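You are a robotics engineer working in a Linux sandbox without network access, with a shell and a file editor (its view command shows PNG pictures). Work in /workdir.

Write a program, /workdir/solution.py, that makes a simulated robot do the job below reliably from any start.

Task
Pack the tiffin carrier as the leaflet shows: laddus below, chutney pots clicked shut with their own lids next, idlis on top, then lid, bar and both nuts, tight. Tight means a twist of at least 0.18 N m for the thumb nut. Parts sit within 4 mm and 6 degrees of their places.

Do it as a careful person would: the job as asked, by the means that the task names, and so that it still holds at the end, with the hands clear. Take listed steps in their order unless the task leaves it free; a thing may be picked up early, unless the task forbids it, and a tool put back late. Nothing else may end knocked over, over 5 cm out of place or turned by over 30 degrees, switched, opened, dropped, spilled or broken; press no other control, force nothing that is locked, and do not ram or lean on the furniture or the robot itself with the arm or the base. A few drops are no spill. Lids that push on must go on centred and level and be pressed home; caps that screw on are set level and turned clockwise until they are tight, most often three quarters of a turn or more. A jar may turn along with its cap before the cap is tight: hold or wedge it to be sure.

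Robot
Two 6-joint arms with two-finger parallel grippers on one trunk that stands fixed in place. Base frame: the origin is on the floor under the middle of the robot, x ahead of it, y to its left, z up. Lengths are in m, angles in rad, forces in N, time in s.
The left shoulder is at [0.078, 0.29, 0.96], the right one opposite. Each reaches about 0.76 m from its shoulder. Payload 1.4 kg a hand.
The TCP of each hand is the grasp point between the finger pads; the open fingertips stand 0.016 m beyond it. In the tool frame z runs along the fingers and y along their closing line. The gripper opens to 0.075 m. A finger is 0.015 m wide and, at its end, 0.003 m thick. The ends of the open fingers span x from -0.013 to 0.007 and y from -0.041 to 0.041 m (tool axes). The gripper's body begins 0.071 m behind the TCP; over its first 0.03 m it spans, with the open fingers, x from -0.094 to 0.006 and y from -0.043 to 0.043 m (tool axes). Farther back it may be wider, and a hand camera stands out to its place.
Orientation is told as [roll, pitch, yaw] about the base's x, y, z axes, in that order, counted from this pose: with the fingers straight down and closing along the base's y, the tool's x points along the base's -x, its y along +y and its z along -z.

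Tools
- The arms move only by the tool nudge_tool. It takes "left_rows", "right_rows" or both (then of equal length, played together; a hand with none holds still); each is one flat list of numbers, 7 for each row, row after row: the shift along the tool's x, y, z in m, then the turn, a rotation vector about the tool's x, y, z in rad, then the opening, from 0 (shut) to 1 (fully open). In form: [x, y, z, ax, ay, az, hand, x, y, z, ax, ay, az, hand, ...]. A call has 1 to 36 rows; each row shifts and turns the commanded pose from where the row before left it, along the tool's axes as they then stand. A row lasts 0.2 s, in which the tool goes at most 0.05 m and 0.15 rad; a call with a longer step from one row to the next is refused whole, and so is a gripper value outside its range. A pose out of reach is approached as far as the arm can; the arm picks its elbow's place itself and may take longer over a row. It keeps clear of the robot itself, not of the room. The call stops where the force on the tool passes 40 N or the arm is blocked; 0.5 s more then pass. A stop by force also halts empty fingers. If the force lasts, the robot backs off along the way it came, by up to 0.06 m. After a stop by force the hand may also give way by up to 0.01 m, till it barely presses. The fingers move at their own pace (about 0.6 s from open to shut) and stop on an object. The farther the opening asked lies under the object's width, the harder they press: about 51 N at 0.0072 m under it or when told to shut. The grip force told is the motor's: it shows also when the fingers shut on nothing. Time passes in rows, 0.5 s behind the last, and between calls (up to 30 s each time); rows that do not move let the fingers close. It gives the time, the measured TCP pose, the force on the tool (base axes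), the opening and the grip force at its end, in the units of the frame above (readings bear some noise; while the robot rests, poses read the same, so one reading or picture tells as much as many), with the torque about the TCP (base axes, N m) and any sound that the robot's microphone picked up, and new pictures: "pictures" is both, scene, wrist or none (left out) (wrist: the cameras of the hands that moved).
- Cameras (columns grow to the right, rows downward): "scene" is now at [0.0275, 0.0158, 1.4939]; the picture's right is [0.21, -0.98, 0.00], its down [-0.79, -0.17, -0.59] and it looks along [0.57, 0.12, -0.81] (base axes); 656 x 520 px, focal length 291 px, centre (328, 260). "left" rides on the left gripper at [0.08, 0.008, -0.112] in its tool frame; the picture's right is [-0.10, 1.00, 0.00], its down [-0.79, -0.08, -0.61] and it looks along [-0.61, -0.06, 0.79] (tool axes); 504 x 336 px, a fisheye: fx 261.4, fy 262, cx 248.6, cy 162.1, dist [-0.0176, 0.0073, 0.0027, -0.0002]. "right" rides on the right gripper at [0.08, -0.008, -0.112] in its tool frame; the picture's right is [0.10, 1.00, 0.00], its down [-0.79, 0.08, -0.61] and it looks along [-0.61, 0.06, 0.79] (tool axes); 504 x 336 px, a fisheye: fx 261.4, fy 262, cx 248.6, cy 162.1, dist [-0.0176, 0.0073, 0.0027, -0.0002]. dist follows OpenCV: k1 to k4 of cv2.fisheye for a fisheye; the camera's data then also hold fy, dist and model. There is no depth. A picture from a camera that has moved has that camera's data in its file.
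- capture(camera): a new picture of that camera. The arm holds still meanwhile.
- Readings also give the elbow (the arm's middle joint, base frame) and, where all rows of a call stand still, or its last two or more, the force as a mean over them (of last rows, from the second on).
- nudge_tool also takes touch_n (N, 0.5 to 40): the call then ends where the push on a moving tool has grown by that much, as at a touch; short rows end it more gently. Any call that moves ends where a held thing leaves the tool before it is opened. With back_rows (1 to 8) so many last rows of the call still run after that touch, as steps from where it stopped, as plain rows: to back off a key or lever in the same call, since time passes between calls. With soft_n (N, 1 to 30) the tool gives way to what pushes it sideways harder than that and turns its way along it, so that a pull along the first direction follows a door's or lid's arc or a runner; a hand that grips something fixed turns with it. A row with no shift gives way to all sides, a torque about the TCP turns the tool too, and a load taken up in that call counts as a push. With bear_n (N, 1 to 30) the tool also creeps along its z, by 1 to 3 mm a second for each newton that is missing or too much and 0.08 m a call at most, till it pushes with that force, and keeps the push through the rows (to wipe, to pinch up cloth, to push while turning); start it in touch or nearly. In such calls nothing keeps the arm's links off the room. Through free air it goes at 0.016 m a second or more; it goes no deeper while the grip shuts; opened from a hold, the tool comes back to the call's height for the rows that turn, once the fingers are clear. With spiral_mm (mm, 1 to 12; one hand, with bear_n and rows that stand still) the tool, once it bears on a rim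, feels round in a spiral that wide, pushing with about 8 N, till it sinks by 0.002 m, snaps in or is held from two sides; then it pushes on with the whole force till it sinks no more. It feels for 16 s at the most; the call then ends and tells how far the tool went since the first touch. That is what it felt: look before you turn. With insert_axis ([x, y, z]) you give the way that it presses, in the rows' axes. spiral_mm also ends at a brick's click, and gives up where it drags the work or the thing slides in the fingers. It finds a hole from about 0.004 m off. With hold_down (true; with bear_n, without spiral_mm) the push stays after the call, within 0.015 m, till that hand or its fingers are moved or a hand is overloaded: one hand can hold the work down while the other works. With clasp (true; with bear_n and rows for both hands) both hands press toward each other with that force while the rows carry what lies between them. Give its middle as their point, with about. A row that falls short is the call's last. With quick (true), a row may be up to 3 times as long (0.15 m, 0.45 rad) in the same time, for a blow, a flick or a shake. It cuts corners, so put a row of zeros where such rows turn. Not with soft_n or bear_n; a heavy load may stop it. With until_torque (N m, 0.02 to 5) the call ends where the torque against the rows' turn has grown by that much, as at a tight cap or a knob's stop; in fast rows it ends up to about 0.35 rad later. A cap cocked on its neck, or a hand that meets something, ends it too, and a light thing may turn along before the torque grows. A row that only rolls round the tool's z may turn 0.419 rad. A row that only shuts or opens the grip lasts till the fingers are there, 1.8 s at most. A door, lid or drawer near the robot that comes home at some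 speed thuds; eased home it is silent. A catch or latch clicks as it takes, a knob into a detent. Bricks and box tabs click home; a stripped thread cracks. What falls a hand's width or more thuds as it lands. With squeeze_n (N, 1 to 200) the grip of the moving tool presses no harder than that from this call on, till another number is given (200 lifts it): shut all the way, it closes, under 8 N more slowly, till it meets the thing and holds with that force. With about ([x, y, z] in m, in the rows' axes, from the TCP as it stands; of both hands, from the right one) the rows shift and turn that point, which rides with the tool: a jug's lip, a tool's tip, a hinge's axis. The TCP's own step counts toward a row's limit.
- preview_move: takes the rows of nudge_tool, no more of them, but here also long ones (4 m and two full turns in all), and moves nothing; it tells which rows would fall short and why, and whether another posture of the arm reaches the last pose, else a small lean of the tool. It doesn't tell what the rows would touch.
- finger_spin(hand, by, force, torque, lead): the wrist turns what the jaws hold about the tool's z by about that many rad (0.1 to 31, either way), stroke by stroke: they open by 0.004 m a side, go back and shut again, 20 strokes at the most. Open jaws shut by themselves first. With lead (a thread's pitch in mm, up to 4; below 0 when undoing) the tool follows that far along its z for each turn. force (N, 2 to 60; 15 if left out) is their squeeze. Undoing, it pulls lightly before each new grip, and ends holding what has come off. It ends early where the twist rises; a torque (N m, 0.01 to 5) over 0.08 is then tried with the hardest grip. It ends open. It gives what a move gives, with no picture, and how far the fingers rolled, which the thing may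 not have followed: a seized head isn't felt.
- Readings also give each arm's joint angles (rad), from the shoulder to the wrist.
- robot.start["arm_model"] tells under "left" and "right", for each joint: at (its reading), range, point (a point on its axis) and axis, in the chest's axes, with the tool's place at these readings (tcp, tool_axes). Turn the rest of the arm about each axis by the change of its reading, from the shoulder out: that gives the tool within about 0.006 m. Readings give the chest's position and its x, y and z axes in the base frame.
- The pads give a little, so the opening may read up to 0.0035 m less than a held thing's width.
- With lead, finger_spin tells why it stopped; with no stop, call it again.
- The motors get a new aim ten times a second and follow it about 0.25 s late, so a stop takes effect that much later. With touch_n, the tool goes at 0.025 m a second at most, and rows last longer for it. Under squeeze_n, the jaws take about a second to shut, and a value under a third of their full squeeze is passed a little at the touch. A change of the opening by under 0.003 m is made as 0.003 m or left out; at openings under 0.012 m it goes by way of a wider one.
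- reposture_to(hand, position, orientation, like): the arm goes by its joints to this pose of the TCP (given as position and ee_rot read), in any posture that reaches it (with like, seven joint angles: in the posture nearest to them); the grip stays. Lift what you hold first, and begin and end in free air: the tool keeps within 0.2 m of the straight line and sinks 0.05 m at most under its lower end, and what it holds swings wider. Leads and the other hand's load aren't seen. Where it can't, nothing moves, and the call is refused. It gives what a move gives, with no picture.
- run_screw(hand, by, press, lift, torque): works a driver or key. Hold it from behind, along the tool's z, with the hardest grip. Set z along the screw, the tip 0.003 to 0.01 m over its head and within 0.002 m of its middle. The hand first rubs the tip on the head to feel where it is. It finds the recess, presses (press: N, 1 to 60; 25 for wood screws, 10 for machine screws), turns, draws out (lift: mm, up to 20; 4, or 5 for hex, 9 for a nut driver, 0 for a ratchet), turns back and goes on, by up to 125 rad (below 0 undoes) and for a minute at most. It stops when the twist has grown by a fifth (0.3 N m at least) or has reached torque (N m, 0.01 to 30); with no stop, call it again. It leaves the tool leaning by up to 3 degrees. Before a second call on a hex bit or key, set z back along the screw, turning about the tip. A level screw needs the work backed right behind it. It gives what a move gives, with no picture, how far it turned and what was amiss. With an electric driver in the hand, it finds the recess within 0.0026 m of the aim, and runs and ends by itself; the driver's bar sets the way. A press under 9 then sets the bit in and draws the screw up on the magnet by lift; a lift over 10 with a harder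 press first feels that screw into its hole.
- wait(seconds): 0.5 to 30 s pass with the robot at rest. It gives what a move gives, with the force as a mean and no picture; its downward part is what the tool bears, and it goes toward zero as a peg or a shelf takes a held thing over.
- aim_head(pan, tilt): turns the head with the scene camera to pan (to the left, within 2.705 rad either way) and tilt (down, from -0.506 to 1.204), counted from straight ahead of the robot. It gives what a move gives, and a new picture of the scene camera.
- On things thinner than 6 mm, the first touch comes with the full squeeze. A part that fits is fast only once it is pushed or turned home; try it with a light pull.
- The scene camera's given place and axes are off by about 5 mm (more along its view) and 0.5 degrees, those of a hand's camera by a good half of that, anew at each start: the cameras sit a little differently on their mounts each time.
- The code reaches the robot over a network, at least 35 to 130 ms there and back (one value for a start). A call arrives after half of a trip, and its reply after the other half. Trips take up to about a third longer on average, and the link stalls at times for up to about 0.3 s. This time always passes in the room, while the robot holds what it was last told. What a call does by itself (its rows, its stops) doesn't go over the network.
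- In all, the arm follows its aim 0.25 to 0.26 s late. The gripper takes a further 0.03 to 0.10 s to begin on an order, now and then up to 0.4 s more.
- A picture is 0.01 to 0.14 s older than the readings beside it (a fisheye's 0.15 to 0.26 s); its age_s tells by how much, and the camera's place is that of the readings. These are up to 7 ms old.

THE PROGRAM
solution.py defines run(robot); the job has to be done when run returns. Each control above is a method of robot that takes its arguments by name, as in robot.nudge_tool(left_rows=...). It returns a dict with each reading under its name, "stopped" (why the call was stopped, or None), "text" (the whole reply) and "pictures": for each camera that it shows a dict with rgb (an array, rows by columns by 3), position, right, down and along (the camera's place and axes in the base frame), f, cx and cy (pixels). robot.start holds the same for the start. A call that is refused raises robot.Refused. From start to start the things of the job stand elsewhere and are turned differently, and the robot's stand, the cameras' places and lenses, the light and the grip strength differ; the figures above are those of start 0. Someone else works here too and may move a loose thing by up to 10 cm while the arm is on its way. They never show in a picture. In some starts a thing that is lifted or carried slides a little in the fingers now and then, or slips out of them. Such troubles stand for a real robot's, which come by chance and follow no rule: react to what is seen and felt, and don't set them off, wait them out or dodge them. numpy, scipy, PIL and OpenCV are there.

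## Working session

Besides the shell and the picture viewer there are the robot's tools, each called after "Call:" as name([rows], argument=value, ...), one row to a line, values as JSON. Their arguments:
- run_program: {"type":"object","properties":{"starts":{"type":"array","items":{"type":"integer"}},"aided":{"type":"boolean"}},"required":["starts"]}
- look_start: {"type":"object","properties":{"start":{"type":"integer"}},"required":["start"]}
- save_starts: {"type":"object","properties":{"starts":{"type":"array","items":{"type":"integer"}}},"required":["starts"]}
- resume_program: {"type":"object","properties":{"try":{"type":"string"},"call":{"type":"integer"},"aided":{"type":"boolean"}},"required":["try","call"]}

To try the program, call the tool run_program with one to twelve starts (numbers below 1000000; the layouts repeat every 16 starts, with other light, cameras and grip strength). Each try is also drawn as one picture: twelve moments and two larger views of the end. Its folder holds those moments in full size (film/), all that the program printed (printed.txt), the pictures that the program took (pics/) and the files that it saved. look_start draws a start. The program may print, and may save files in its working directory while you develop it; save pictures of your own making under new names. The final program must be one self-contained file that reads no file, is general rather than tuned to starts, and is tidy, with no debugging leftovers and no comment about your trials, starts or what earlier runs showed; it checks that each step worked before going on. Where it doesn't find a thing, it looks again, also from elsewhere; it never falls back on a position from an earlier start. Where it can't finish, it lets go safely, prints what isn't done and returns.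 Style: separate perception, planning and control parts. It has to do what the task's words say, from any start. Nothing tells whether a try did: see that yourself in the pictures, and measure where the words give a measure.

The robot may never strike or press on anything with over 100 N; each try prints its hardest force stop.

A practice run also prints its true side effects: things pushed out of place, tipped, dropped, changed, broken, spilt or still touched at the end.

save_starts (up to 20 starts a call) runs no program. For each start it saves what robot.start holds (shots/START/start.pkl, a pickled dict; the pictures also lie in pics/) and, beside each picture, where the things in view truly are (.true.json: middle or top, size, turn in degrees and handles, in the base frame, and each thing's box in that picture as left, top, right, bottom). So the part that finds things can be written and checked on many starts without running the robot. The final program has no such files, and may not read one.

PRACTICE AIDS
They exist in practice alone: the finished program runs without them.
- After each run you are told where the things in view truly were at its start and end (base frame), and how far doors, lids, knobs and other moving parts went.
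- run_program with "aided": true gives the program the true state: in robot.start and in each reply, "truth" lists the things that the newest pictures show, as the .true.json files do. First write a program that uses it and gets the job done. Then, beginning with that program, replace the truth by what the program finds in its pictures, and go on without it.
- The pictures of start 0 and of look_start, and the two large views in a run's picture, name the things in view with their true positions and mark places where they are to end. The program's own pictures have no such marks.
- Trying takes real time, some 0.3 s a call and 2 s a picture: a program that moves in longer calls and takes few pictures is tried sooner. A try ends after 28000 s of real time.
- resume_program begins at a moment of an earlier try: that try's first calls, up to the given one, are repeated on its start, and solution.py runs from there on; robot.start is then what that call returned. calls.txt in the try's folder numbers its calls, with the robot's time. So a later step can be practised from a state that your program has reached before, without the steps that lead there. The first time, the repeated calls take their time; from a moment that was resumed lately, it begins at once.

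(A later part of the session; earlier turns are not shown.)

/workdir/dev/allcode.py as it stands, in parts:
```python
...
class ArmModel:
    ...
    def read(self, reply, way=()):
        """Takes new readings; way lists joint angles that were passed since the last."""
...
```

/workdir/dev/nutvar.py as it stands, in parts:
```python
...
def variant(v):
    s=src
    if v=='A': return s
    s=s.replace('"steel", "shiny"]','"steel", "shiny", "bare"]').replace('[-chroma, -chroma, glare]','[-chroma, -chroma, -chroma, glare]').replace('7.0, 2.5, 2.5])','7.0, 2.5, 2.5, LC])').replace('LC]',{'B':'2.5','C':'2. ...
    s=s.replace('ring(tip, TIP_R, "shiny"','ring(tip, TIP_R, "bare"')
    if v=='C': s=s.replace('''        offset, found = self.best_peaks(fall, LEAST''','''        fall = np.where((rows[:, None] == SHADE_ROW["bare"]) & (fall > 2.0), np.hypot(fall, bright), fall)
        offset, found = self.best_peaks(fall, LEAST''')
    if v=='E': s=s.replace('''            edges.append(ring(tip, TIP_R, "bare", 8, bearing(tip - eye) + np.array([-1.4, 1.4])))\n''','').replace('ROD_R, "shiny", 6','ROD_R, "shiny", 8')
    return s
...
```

```bash
cd /workdir && cat dev/harness.py dev/trial.py dev/dips.py
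```

```text
"""Dev only: logs calls, snapshots the world at each picture, checkpoints the job for resume_program."""
import pickle, time, glob, os, traceback, builtins
import allcode
from allcode import *
np.set_printoptions(precision=1, suppress=True, linewidth=220)
STD = ('clock', 'left_', 'right_', 'chest', 'head pan', 'stops so', 'left joints allow', 'right joints allow', 'taken')
class Proxy:
    def __init__(s, robot): s._r = robot; s.start = robot.start; s.Refused = robot.Refused; s.n = 0; s.clock = robot.start['clock']; s.log = open('calls.pkl', 'wb'); s.truth = {}; s.seen = []; s.job = None
    def __reduce__(s): return (str, ('robot',))
    def __getattr__(s, name):
        def call(**kw):
            r = getattr(s._r, name)(**kw); s.n += 1; s.clock = r.get('clock', s.clock)
            if r.get('truth'): s.truth = s.seen = r['truth']
            ex = [l for l in r['text'].split('\n') if not l.startswith(STD)]
            if ex or r.get('stopped'): say('   >>', name, r.get('stopped'), ex)
            pickle.dump((s.n, name, kw, r), s.log); s.log.flush()
            return r
        return call
R = None; VERBOSE = dict(move=True, look=True)
def say(*a): print('[%d]' % R.n, *a, file=LOG, flush=True)
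def tell(*a): say(*a); print('[%d]' % R.n, *a)
def mm(v): return np.round(np.asarray(v) * 1e3, 1)
def instrument():
    snaps = open('snaps.pkl', 'wb'); moves = open('moves.pkl', 'wb')
    develop, observe = World.develop, World.observe
    def develop2(w, cam, shot):
        pickle.dump((R.n, cam, None, w), snaps); snaps.flush(); return develop(w, cam, shot)
    def observe2(w, p, tries=1):
        c0 = w.camera(p); before = {t: t.pose for t in w.things}; observe(w, p, tries); d = move_of(inverse(c0) @ w.camera(p))
        def one(t):
            g = gap(before[t], t.pose)
            return '%s%s%.0f%s' % (t.part.name[:3] + ('C' if isinstance(t.part, Cap) else ''), {'seen': ':', 'missed': '!'}[t.sight], t.share * 100, '(%.1f,%.1f)' % (g[0] * 1e3, np.degrees(g[1])) if g[0] > .0007 or t.holder else '')
        if VERBOSE['look']: say('look', p.camera[0], 'cam %.1fmm %.2fdeg' % (np.linalg.norm(d[:3]) * 1e3, np.degrees(np.linalg.norm(d[3:]))), ' '.join(one(t) for t in w.things if t.sight != 'unseen'))
    World.develop, World.observe = develop2, observe2
    fj, pulse, settle = Hand.follow_joints, Hand.pulse, Hand.settle
    def fj2(h, way, free=True):
        q0, st = h.arm.q, h.friction.state.copy(); fj(h, way, free); k = h.arm.kin; e = h.arm.q - way[-1]; T = k.tool(way[-1]); A = k.tool(h.arm.q)
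        pickle.dump((R.n, 'follow', h.name, way, h.arm.q, st, h.friction.state.copy(), str(h.held)), moves); moves.flush()
        if VERBOSE['move']: say('  move', h.name[0], len(way), mm(h.at[:3, 3]).round(), 'err', mm(A[:3, 3] - T[:3, 3]), '%.1fdeg' % np.degrees(gap(A, T)[1]), 'dq', mm(e).round(), 'bend %.2f' % (h.arm.q[2] + k.zero[2] + np.pi / 2), 'F', h.reply[h.name + '_ft_force'], 'w', mm(h.width))
    def pulse2(h, step):
        q0, st = h.arm.q, h.friction.stick.copy(); pulse(h, step)
        pickle.dump((R.n, 'pulse', h.name, q0, step, h.arm.q, st, h.friction.state.copy(), str(h.held)), moves); moves.flush()
        if VERBOSE['move']: say('     pulse', mm(step), 'got', mm(h.arm.q - q0))
    def settle2(h, goal, tol, point=np.zeros(3), tries=12):
        n = R.n; e0 = tol.error(h.at, goal, point) * tol.limits; ok = settle(h, goal, tol, point, tries)
        say('  settle', ok, R.n - n, 'pulses', mm(e0), '->', mm(tol.error(h.at, goal, point) * tol.limits)); return ok
    allcode.print = lambda *a: (say if str(a[0]).startswith('twist') else tell)(*a)
    spin = Hand.spin
    def spin2(h, angle, point, push=0.0, **kw):
        T0 = h.at
        try: spin(h, angle, point, push, **kw)
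        finally: say('  spin %.2f of %.2f' % (hand_coordinates(h.at)[5] - hand_coordinates(T0)[5], angle), 'err', mm(apply(h.at, point) - apply(T0, point)), 'twist %.2f' % h.twist(point), 'w', mm(h.width), ['%.1f' % ((t.pose[2, 3] - .74) * 1e3) for t in h.world.all(Nut) if t.packed])
    Hand.spin = spin2
    press = Hand.press
    def press2(h, force, point):
        a = apply(h.at, point); r = press(h, force, point); say('  press', force, h.clicked, 'moved', mm(apply(h.at, point) - a), h.reply[h.name + '_ft_force']); return r
    Hand.press = press2
    leave, approve, locate, dip = Handler.leave, Handler.approve, Handler.locate, Handler.dip_through
    def dip2(j, hand, goal, height, *a):
        dip(j, hand, goal, height, *a); d = (j.world.where(hand.held) - j.goal.above(height))[:3, 3]; y = hand_coordinates(hand.at)[5]
        say('  DIP', hand.held, mm([d @ heading(y), d @ heading(y + np.pi / 2), d[2]]), 'frame', j.frame.sight, '%.2f' % j.frame.share)
    Handler.dip_through = dip2
    def leave2(j, hand, goal, *a):
        say('  LEAVE', hand.held, mm(move_of(inverse(goal.pose) @ j.world.where(hand.held)))); leave(j, hand, goal, *a)
    def approve2(j, thing, goal):
        say('  APPROVE', thing, mm(move_of(inverse(goal.pose) @ thing.pose)), '%.2f' % thing.share); approve(j, thing, goal)
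    def locate2(j, hand, thing):
        say('  LOCATE', thing); locate(j, hand, thing)
    Handler.leave, Handler.approve, Handler.locate = leave2, approve2, locate2
    Hand.follow_joints, Hand.pulse, Hand.settle = fj2, pulse2, settle2
def checkpoint(job, tag):
    pickle.dump((R.n, R.clock, tag, job), open('ck_%04d.pkl' % R.n, 'wb')); say('CHECKPOINT', str(tag)[:30])
def restore(robot):
    for f in sorted(glob.glob('/workdir/runs/*/ck_*.pkl'), reverse=True):
        try: n, clock, tag, job = pickle.load(open(f, 'rb'))
        except Exception: continue
        if abs(clock - robot.start['clock']) < 0.25 and all(np.abs(a.q - np.array(robot.start[h + '_joint angles'])[JOINT_SLOTS]).max() < 0.004 for h, a in job.world.arms.items()):
            job.robot = robot
            for h in job.hands.values(): h.robot = robot; h.__dict__.setdefault('rounding', np.eye(4))
            robot.n = n; print('restored', f, tag); return job, tag
    raise SystemExit('no checkpoint')
def main(robot, name):
    global R, LOG
    LOG = open('log.txt', 'w'); pickle.dump(robot.start, open('start.pkl', 'wb'))
    R = Proxy(robot); instrument(); t = time.time()
    import trial
    try:
        job, tag = restore(R) if robot.start['clock'] > 0 else (Packer(R), None)
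        getattr(trial, name)(job, tag)
    except Exception: traceback.print_exc(file=LOG); LOG.flush(); print(traceback.format_exc()[-500:])
    print('calls', R.n, 'clock', R.clock, 'real %.0f' % (time.time() - t), 'cpu %.0f' % time.process_time())
from harness import *
import harness
def show(job):
    for t in job.world.things: say('  ', t, mm(job.world.where(t)[:3, 3]), '%.1f' % np.degrees(yaw_of(t.pose)), '%.2f' % job.seat_votes.get(t, 0))
def rel(job, thing, goal): return mm(move_of(inverse(goal.pose) @ job.world.where(thing)))
def true_stack(job):
    T = harness.R.seen; f = [x for x in T if x['name'] == 'tiffin frame']
    if not f: return ''
    F = flat_pose(*f[0]['centre'][:2], .74, np.radians(f[0]['yaw'])); out = ['frame %s %s|' % (mm(F[:2, 3]), f[0]['yaw'])]
    for x in T:
        p = apply(inverse(F), x['centre'])
        if np.hypot(*p[:2]) < .085 and x is not f[0]: out.append('%s(%.0f,%.0f,z%.0f%s%s)' % (x['name'].split()[-1], *(p[:2] * 1e3), (x['foot_top_z'][0] - .74) * 1e3, ',y%.0f' % wrap(x['yaw'] - f[0]['yaw'], 180) if x['size'][0] > .1 or 'nut' in x['name'] else '', ',t%s' % x['tilt'] if x['tilt'] else ''))
    return ' '.join(out)
def steps(job, tag, upto=99):
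    try:
        for i, (name, step, *args) in enumerate(job.steps()):
            if i > (-1 if tag is None else tag) and i <= upto:
                say('STEP', i, name); job.persist(step, *args); checkpoint(job, i); say('TRUE', true_stack(job))
        if upto == 99: print('ALL DONE')
    except Setback: print('GAVE UP at', name)
    if upto == 99: job.withdraw(); job.overview()
    print(true_stack(job))
def collide(job, tag):
    rb = harness.R._r; rng = np.random.default_rng(int(rb.start['left_position'][0] * 1e4)); out = []
    def goto(h, c):
        return rb.reposture_to(hand=h, position=[float(v) for v in c[:3]], orientation=[float(v) for v in c[3:]])
    def hold(h, p, tilts):
        k = job.world.arms[h].kin
        for _ in range(200):
            T = flat_pose(*p, bearing(p - k.shoulder) + rng.uniform(-1.7, 1.7)) @ hand_pose([0, 0, 0, 0, -rng.uniform(*tilts), 0])
            if k.slack(k.solve(T)) > 0.12: return T
    for h in HANDS: goto(h, np.array(PARKED[h]) + [0, 0, .02, 0, 0, 0])
    for i in range(24):
        A = HANDS[i % 2]; B = other_hand(A); kA, kB = (job.world.arms[h].kin for h in (A, B))
        spot = np.array([rng.uniform(.31, .41), rng.uniform(-.06, .12), .975]); d = heading(bearing(spot - job.world.arms['right'].kin.shoulder) + np.pi / 2) * ROD_X * (1 if A == 'left' else -1)
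        TA = hold(A, spot + d, (.15, .8))
        if TA is None: continue
        try:
            goto(B, np.array(PARKED[B]) + [0, 0, .02, 0, 0, 0]); c = hand_coordinates(TA); goto(A, c + [0, 0, .02, 0, 0, 0])
            rb.nudge_tool(left_rows=[0] * 6 + [.4], right_rows=[0] * 6 + [.5]); r = rb.nudge_tool(left_rows=[0] * 6 + [.4], right_rows=[0] * 6 + [.5])
        except rb.Refused as e: print(e); continue
        T0 = hand_pose(np.array(PARKED[B]) + [0, 0, .02, 0, 0, 0])
        for _ in range(25):
            TB = hold(B, spot - d, (.15, .8))
            if TB is None: continue
            v = unit(unit(d) + .5 * rng.normal(size=3) * [1, 1, .5] - .3 * EZ)
            Ts = [T0] + [shifted(TB, v * s) for s in np.r_[-.11, np.linspace(-.1, .1, 34)]]
            rows = [float(x) for a, b in zip(Ts, Ts[1:]) for x in (*move_of(inverse(a) @ b), .5)]
            try: p = rb.preview_move(**{B + '_rows': rows}); out.append((A, r[A + '_joint angles'], r[A + '_grip_width'], hand_pose(c + [0, 0, .02, 0, 0, 0]), Ts, p['text'], {k: v for k, v in p.items() if k not in ('text', 'truth')}))
            except rb.Refused as e: print(e)
        pickle.dump(out, open('collide.pkl', 'wb'))
DROPS = {41: 'lift', 42: 'way', 43: 'over', 44: 'way2'}
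def inject(job, mode):
    """Dev only: opens the fingers for a moment, as a slip would."""
    rng = np.random.default_rng(len(mode)); had = set(); follow, pick, hover = Hand.follow, Handler.pick, Handler.hover
    def drop(hand):
        t = hand.held; had.add(t.part.name); tell('DROP', t, mm(job.world.where(t)[:3, 3] - [0, 0, .74]).round())
        for o in (min(hand.width + .012, .075), 0):
            r = hand.robot.nudge_tool(**{hand.name + '_rows': [0.] * 6 + [float(o / .075)]})
        hand.take_readings(r); raise Setback('the %s slipped out (forced)' % t)
    def due(hand, names=None): return hand.held and hand.held.part.name not in had and (names is None or hand.held.part.name in names)
    def pick2(j, hand, *a):
        pick(j, hand, *a)
        if mode == 'lift' and due(hand): drop(hand)
    def follow2(h, poses, free=True):
        if mode[:3] == 'way' and due(h, None if mode == 'way' else ('green pot', 'red pot lid', 'idli', 'laddu', 'nut')) and len(poses) > 16:
            follow(h, poses[:int(len(poses) * rng.uniform(.25, .5))], free); drop(h)
        follow(h, poses, free)
    def hover2(j, hand, *a):
        hover(j, hand, *a)
        if mode == 'over' and due(hand, ('laddu', 'idli')):
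            c = j.stack[-1].pose[:3, 3] - j.world.where(hand.held)[:3, 3]
            hand.straight(shifted(hand.at, [1.8 * c[0], 1.8 * c[1], 0.0] if hand.held.part.name == 'idli' else [.7 * c[0] + c[1], .7 * c[1] - c[0], 0])); drop(hand)
    Handler.pick, Hand.follow, Handler.hover = pick2, follow2, hover2
def batch(job, tag):
    mode = DROPS.get(int(os.getcwd().split('start')[-1]))
    if mode: inject(job, mode)
    steps(job, tag)
import sys,glob,re,numpy as np
for d in sorted(sum([glob.glob('/workdir/runs/%s*'%a) for a in sys.argv[1:]],[])):
    out={}; step=None
    for l in open(d+'/log.txt'):
        m=re.search(r'STEP (\d+)',l)
        if m: step=int(m[1])
        m=re.search(r'DIP (.*) \[(.*)\]',l)
        if m and 'pot lid' not in m[1]: out.setdefault(step,[]).append(list(map(float,m[2].split())))
    print(d[-11:].replace('_start',':'),' '.join('%d:%dx(%.1f,%.1f)'%(s,len(v),*v[-1][:2]) for s,v in out.items()))
```

```bash
cd /workdir && export OMP_NUM_THREADS=1 OPENBLAS_NUM_THREADS=1 && python3 - <<'E'
s=open('dev/nutvar.py').read()
s=s.replace("'E':'2.5'}","'E':'2.5','F':'2.5','G':'3.2'}").replace("    return s\ndef play","    if v in 'FG': s=s.replace('ROD_R, \"shiny\", 6','ROD_R, \"shiny\", 8').replace('\"bare\", 8','\"bare\", 7')\n    return s\ndef play")
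open('dev/nutvar.py','w').write(s)
E
time python3 dev/nutvar.py AFG; cat src/e_world.py | sed -n 1,260p
```

```text
027_18_22 n 1 -0.7 -0.6 0.95 | -0.1 -0.5 0.93 | -0.1 -0.5 0.93
027_18_23 n 1  0.3  0.3 0.00 | -0.0  0.3 0.00 | -0.0  0.3 0.00
027_19_22 n 3  1.4  0.1 0.68 | -1.2 -0.0 0.59 | -1.2 -0.0 0.59
027_19_23 n 1  0.4  0.4 0.85 |  0.5  0.4 0.83 |  0.5  0.4 0.83
027_20_22 n 1  1.4  0.3 0.70 | -0.1  0.2 0.61 | -0.7  0.1 0.65
027_20_23 n 1  0.2 -0.1 0.85 |  0.1 -0.1 0.87 |  0.1 -0.1 0.87
027_21_22 n 1  0.3 -0.9 0.85 | -0.2 -1.0 1.00 | -0.2 -1.0 0.70
027_21_23 n 1  0.6  0.2 0.90 |  0.9  0.2 0.91 |  0.8  0.2 0.91
027_23_22 n 1  0.5  0.4 0.95 | -0.0  0.5 0.96 | -0.0  0.5 0.93
027_23_23 n 1  0.3 -0.0 0.93 |  0.2 -0.0 0.89 |  0.2 -0.0 0.89
027_24_22 n 1  1.0 -0.8 0.88 | -0.7 -0.9 0.66 | -0.7 -0.9 0.66
027_24_23 n 1  0.4  1.2 0.85 |  0.4  1.2 0.87 |  0.4  1.2 0.87
027_32_22 n 1 -0.9  0.0 0.93 | -1.0  0.0 0.88 | -1.0  0.0 0.88
027_32_23 n 2 -0.1  0.1 0.82 | -0.5  0.1 0.76 | -0.4  0.1 0.59
028_33_22 n 2  0.2 -0.2 0.75 | -0.5 -0.1 0.35 | -0.5 -0.1 0.35
028_33_23 n 1  0.6  0.2 0.90 |  0.8  0.3 0.87 |  0.8  0.3 0.83
028_34_22 n 1 -0.2 -0.5 0.95 | -0.1 -0.5 0.96 | -0.1 -0.5 0.96
028_34_23 n 1  1.2  0.2 0.65 |  0.5  0.3 0.52 | -0.1  0.2 0.52
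028_35_22 n 1  1.2  1.0 0.70 | -0.3  0.8 0.72 | -0.7  0.8 0.63
028_35_23 n 1  0.5 -0.9 0.95 |  0.6 -0.9 0.91 |  0.6 -0.9 0.91
028_36_22 n 1 -0.2  0.1 0.90 | -0.1  0.1 0.89 | -0.1  0.1 0.89
028_36_23 n10  3.0 -0.3 0.68 | -1.5 -0.8 0.78 |  2.2 -0.3 0.57
028_37_22 n 1  0.6 -0.6 0.82 | -1.2 -0.7 0.89 | -1.2 -0.7 0.87
028_37_23 n 1  0.9  1.2 0.85 |  1.1  1.2 0.87 |  1.1  1.2 0.87
028_38_22 n 2 -0.7 -0.1 0.96 | -0.3 -0.0 0.96 | -0.0 -0.1 0.84
028_38_23 n 1  0.3 -0.6 0.90 | -1.2 -0.6 0.93 | -1.2 -0.6 0.72
028_39_22 n 1 -0.1  0.5 0.92 | -0.8  0.5 0.70 | -0.8  0.5 0.70
028_39_23 n 1 -0.8  0.5 -0.05 | -0.7  0.5 -0.04 | -0.7  0.5 -0.04
028_40_22 n 1  0.7 -0.3 0.78 | -1.0 -0.4 0.70 | -0.9 -0.4 0.70
028_40_23 n 2  0.5  0.1 -0.21 |  0.5  0.1 -0.19 |  0.5  0.1 -0.19
028_41_22 n 1  0.3 -0.4 0.94 |  0.4 -0.4 0.92 |  0.4 -0.4 0.92
028_41_23 n 1 -0.1 -0.4 0.93 | -0.6 -0.4 0.61 | -0.6 -0.4 0.61
028_43_22 n 1  0.3  0.0 0.88 |  0.8  0.1 0.77 |  0.7  0.1 0.74
028_43_23 n 1 -0.3  0.3 0.72 | -0.6 -0.0 -1.00 | -0.6 -0.0 -1.00
030_45_22 n 1  0.0  0.2 0.89 |  0.1  0.1 0.84 |  0.1  0.1 0.78
030_45_23 n10  3.6 -0.4 0.75 | -0.8 -0.7 0.65 |  2.5 -0.4 0.57
030_48_22 n 3 -0.8 -0.9 0.96 | -1.0 -0.7 0.94 | -1.0 -0.7 0.94
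030_48_23 n 2 -0.8  0.1 0.86 | -1.0  0.1 0.71 | -1.0  0.1 0.71
030_56_22 n 1  3.0  1.5 0.65 | -0.5  0.7 0.76 | -0.8  0.6 0.67
030_56_23 n 1  0.2  0.2 0.90 |  0.3  0.2 0.89 |  0.3  0.2 0.89
030_61_22 n 1  0.1 -0.3 0.91 |  0.2 -0.3 0.88 |  0.2 -0.3 0.88
030_61_23 n 6  2.4  0.4 0.65 | -0.9  0.1 0.80 | -1.0  0.1 0.80
mean [[0.49, 0.04], [-0.22, -0.02], [-0.1, -0.01]]
rms [[1.12, 0.56], [0.7, 0.52], [0.83, 0.5]]
# =====================================================================================
# Perception 2: the world. One Kalman filter holds the errors of both arms, of the scene
# camera and of every thing's pose, so each picture calibrates the robot as well.
# =====================================================================================

HANDS = ("left", "right")
CELL = 0.002
GOOD_SHARE, CLEAR_SHARE = 0.5, 0.7      # of a part's edges that lie where they should
SLIDE = np.array([0.0006, 0.0001, 0.0006, 0.008, 0.015, 0.008])     # of a thing in the fingers, between two looks


def other_hand(hand):
    return HANDS[1 - HANDS.index(hand)]


def on_level(shift, yaw):
    """Spread of a pose that may change only by sliding on a level top."""
    return np.array([shift, shift, 0.0, 0.0, 0.0, yaw])


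def all_round(shift, angle):
    return np.array([shift] * 3 + [angle] * 3)


def first_spread(part):
    spread = on_level(0.004, 0.08 if part.period else 0.0)
    spread[2] = LADDU_CUP if isinstance(part, Laddu) else 0.0
    return spread


def is_over(T, thing):
    return np.hypot(*(T - thing.pose)[:2, 3]) < thing.part.radius


def placed_cans(cans, T):
    cans = np.array(cans, float).reshape(-1, 6)
    feet = apply(T, cans[:, [0, 1, 4]])
    return np.c_[feet[:, :2], cans[:, 2:4], feet[:, 2], feet[:, 2] + cans[:, 5] - cans[:, 4]]


class Thing:
    def __init__(self, part, T, slot):
        self.part = part
        self.pose = T           # in the holder's tool frame while it is held, else in the base frame
        self.slot = slot
        self.holder = None
        self.packed = False     # moves along with the frame
        self.done = False       # is where the leaflet wants it
        self.covered = False    # no longer worth looking for
        self.home = T           # where it last stood loose
        self.lost = False
        self.sight = "unseen"   # in the last picture: "seen", "missed" or "unseen"
        self.share = 0.0
        self.credit = 0         # times seen, less times missed

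    def __repr__(self):
        return self.part.name

    @property
    def opening(self):
        """Of the fingers on their way to it."""
        return self.part.width + (self.part.release + 0.002 if self.packed else self.part.spare)


class World:
    def __init__(self, start):
        self.arms = {hand: ArmModel(start, hand) for hand in HANDS}
        self.slots = {"left": slice(0, 36), "right": slice(36, 72), "scene": slice(72, 78)}
        self.doubt = np.diag(np.r_[ArmModel.SPREAD, ArmModel.SPREAD, 0.005, 0.005, 0.008, [0.01] * 3] ** 2)
        self.scene_error = np.zeros(6)
        self.last_q = {hand: arm.q for hand, arm in self.arms.items()}
        self.gains = {camera: (np.ones(3), 0) for camera in self.slots}
        self.things = []

    # ---- state ----

    def add(self, part, T, spread):
        n = len(self.doubt)
        self.things.append(Thing(part, T, slice(n, n + 6)))
        self.doubt = np.pad(self.doubt, (0, 6))
        self.doubt[n:, n:] = np.diag(spread ** 2)
        return self.things[-1]

    def remove(self, thing):
        self.things.remove(thing)
        self.doubt[thing.slot] = 0
        self.doubt[:, thing.slot] = 0

    def state(self):
        return (self.doubt.copy(), self.scene_error, [arm.errors.copy() for arm in self.arms.values()],
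                [thing.pose for thing in self.things])

    def restore(self, state):
        """Forgets what was learnt since that state."""
        self.doubt, self.scene_error = state[0].copy(), state[1]
        for arm, errors in zip(self.arms.values(), state[2]):
            arm.errors = errors.copy()
        for thing, T in zip(self.things, state[3]):
            thing.pose = T

    def all(self, kind):
        return [thing for thing in self.things if isinstance(thing.part, kind)]

    def where(self, thing):
        return self.arms[thing.holder].tool() @ thing.pose if thing.holder else thing.pose

    def camera(self, picture):
        if picture.camera == "scene":
            return picture.stated @ small_move(self.scene_error)
        return self.arms[picture.camera].camera()

    def cans(self, without=()):
        """Bulk of the things, in the base frame."""
        things = [thing for thing in self.things if not (thing in without or thing.lost)]
        return np.vstack([np.zeros((0, 6))] + [placed_cans(thing.part.cans(), self.where(thing)) for thing in things])

    def ground(self, point):
        """Height of the tray or table under a point."""
        for tray in self.all(Tray):
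            x, y, _ = np.abs(apply(inverse(tray.pose), point))
            if x < TRAY_HALF_X and y < TRAY_HALF_Y:
                return TABLE_Z + TRAY_FLOOR
        return TABLE_Z

    def deck(self, part):
        """The carrier's uppermost tin or lid, if this part could have fallen onto it, and the height of its floor."""
        decks = [(thing, thing.pose[2, 3] + thing.part.floor) for thing in self.things
                 if thing.done and thing.part.floor and not part.period]
        return max(decks, key=lambda deck: deck[1], default=(None, None))

    def hand_motion(self, hand):
        J = np.zeros((6, len(self.doubt)))
        if hand:
            J[:, self.slots[hand]] = self.arms[hand].sensitivity()
        return J

    def camera_motion(self, picture):
        J = self.hand_motion(picture.camera if picture.camera in HANDS else None)
        last = self.slots[picture.camera].stop
        J[:, last - 6:last] = adjoint(self.camera(picture))
        return J

    def relative_motion(self, thing, motion):
        """How a thing moves (in its own frame) with the state, against something that has this motion."""
        J = adjoint(inverse(self.where(thing))) @ (self.hand_motion(thing.holder) - motion)
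        J[:, thing.slot] += np.eye(6)
        return J

    def correct(self, x):
        for hand, arm in self.arms.items():
            arm.errors = arm.errors + x[self.slots[hand]]
        self.scene_error = self.scene_error + x[self.slots["scene"]]
        for thing in self.things:
            thing.pose = thing.pose @ small_move(x[thing.slot])

    def loosen(self, things, spread, about_pose=None):
        """These things may have moved together by so much, in the axes of a pose (else of the first)."""
        about_pose = self.where(things[0]) if about_pose is None else about_pose
        G = np.zeros((len(self.doubt), 6))
        for thing in things:
            G[thing.slot] = adjoint(inverse(self.where(thing)) @ about_pose) * spread
        self.doubt += G @ G.T

    def group(self, thing):
        return [thing] + [other for other in self.things if thing.packed and other.packed and other is not thing]

    def hand_over(self, thing, holder):
        """Lets a thing ride with a hand, or with the table if the holder is None."""
        T, J = self.where(thing), self.relative_motion(thing, self.hand_motion(holder))
        self.doubt[thing.slot] = J @ self.doubt
        self.doubt[:, thing.slot] = self.doubt @ J.T
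        thing.holder = holder
        thing.pose = inverse(self.arms[holder].tool()) @ T if holder else T

    def put(self, thing, T, spread, on=None):
        """Sets a thing's pose (base frame) afresh; if it rests on another, it shares that one's doubt."""
        thing.pose, thing.holder, thing.lost = T, None, False
        thing.packed, thing.done = bool(on) or isinstance(thing.part, Frame), False
        J = np.zeros((6, len(self.doubt)))
        if on:
            J[:, on.slot] = adjoint(inverse(T) @ on.pose)
        self.doubt[thing.slot] = J @ self.doubt
        self.doubt[:, thing.slot] = self.doubt @ J.T
        self.doubt[thing.slot, thing.slot] += np.diag(spread ** 2)

    def set_down(self, thing):
        """A thing has come to stand level, about under where it left the hand."""
        T, (deck, level) = self.where(thing), self.deck(thing.part)
        if not (deck and is_over(T, deck)):
            deck, level = None, self.ground(T[:3, 3])
        self.put(thing, flat_pose(*T[:2, 3], level, yaw_of(T)), first_spread(thing.part), deck)

    def let_drift(self):
        """What the arm models do not explain changes as the arms move."""
        for hand, arm in self.arms.items():
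            keep = 0.98 * np.exp(-np.linalg.norm((arm.q - self.last_q[hand]) * [3, 3, 3, 2, 2, 1]))
            index = np.arange(len(self.doubt))[self.slots[hand]][ArmModel.DRIFT]
            arm.errors[ArmModel.DRIFT] *= keep
            self.doubt[index] *= keep
            self.doubt[:, index] *= keep
            self.doubt[index, index] += (1 - keep ** 2) * ArmModel.DRIFT_SPREAD ** 2
            self.last_q[hand] = arm.q

    # ---- pictures ----

    def develop(self, camera, shot):
        """Makes a picture of a shot: colours balanced, the robot masked out."""
        (old, weight), (new, count) = self.gains[camera], colour_gains(shot)
        if count:
            self.gains[camera] = (old * weight + new * count) / (weight + count), weight + count
        picture = Picture(camera, shot, self.gains[camera][0])
        self.let_drift()
        to_camera = inverse(self.camera(picture))
        for hand, arm in self.arms.items():
            if hand == camera:
                picture.cover(carried(to_camera @ arm.tool(), hand_spheres(arm.opening)[:-len(CAMERA_BOOM)]), 4)
            else:
                picture.cover(carried(to_camera, arm.spheres()), 5)
        return picture

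    def shown(self, picture, part, T, without):
        """Which points of a part's outline are in plain view at this pose."""
        camera = self.camera(picture)
        eye = apply(inverse(T), camera[:3, 3])
        points = joined(part.outline(eye))[0]
        seen = apply(inverse(camera) @ T, points)
        shown = (seen[:, 2] > 0.02) & (np.linalg.norm(seen, axis=1) < (1.5 if picture.camera == "scene" else 0.55))
        if (shown & picture.is_free(picture.pixel(seen))).sum() < 8:
            return np.zeros(len(points), bool)
        if part.period:
            shown &= ~hidden(points, eye, np.array(part.cans()), -0.0007)
        return shown & ~hidden(apply(T, points) + 0.0015 * EZ, camera[:3, 3], self.cans(without), 0.001)

    def observe(self, picture, tries=1):
        """Fits every known thing in the picture, the surest first, and learns from each."""
        for thing in sorted(self.things, key=lambda t: (t.holder != picture.camera, -t.part.radius)):
            thing.sight = "unseen"
            if not (thing.covered or thing.lost):
                self.track(picture, thing, tries)

    def track(self, picture, thing, tries=1):
        shown = self.shown(picture, thing.part, self.where(thing), [thing])
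        if not shown.any():
            return
        J = self.relative_motion(thing, self.camera_motion(picture))
        doubt = J @ self.doubt @ J.T + np.diag(on_level(0.001, 0.015 if thing.part.period else 0.0) ** 2)
        guess = inverse(self.camera(picture)) @ self.where(thing)
        if isinstance(thing.part, Tray) and np.trace(doubt[:3, :3]) > 0.005 ** 2:
            guess, doubt = rough_tray_pose(picture, guess, doubt)
        best, dice = None, np.random.default_rng(0)
        for attempt in range(tries):
            off = dice.multivariate_normal(np.zeros(6), doubt, check_valid="ignore") * (attempt > 0)
            sighting = Sighting(picture, thing.part, guess @ small_move(off), doubt, shown)
            if best is None or sighting.support > best.support:
                best = sighting
            if best.share > 0.8:
                break
        thing.share, thing.sight = best.share, "unseen"
        if best.expected < max(FEWEST_POINTS, 0.2 * len(shown)):
            return
real	1m15.416s
user	2m26.263s
sys	0m1.653s
```

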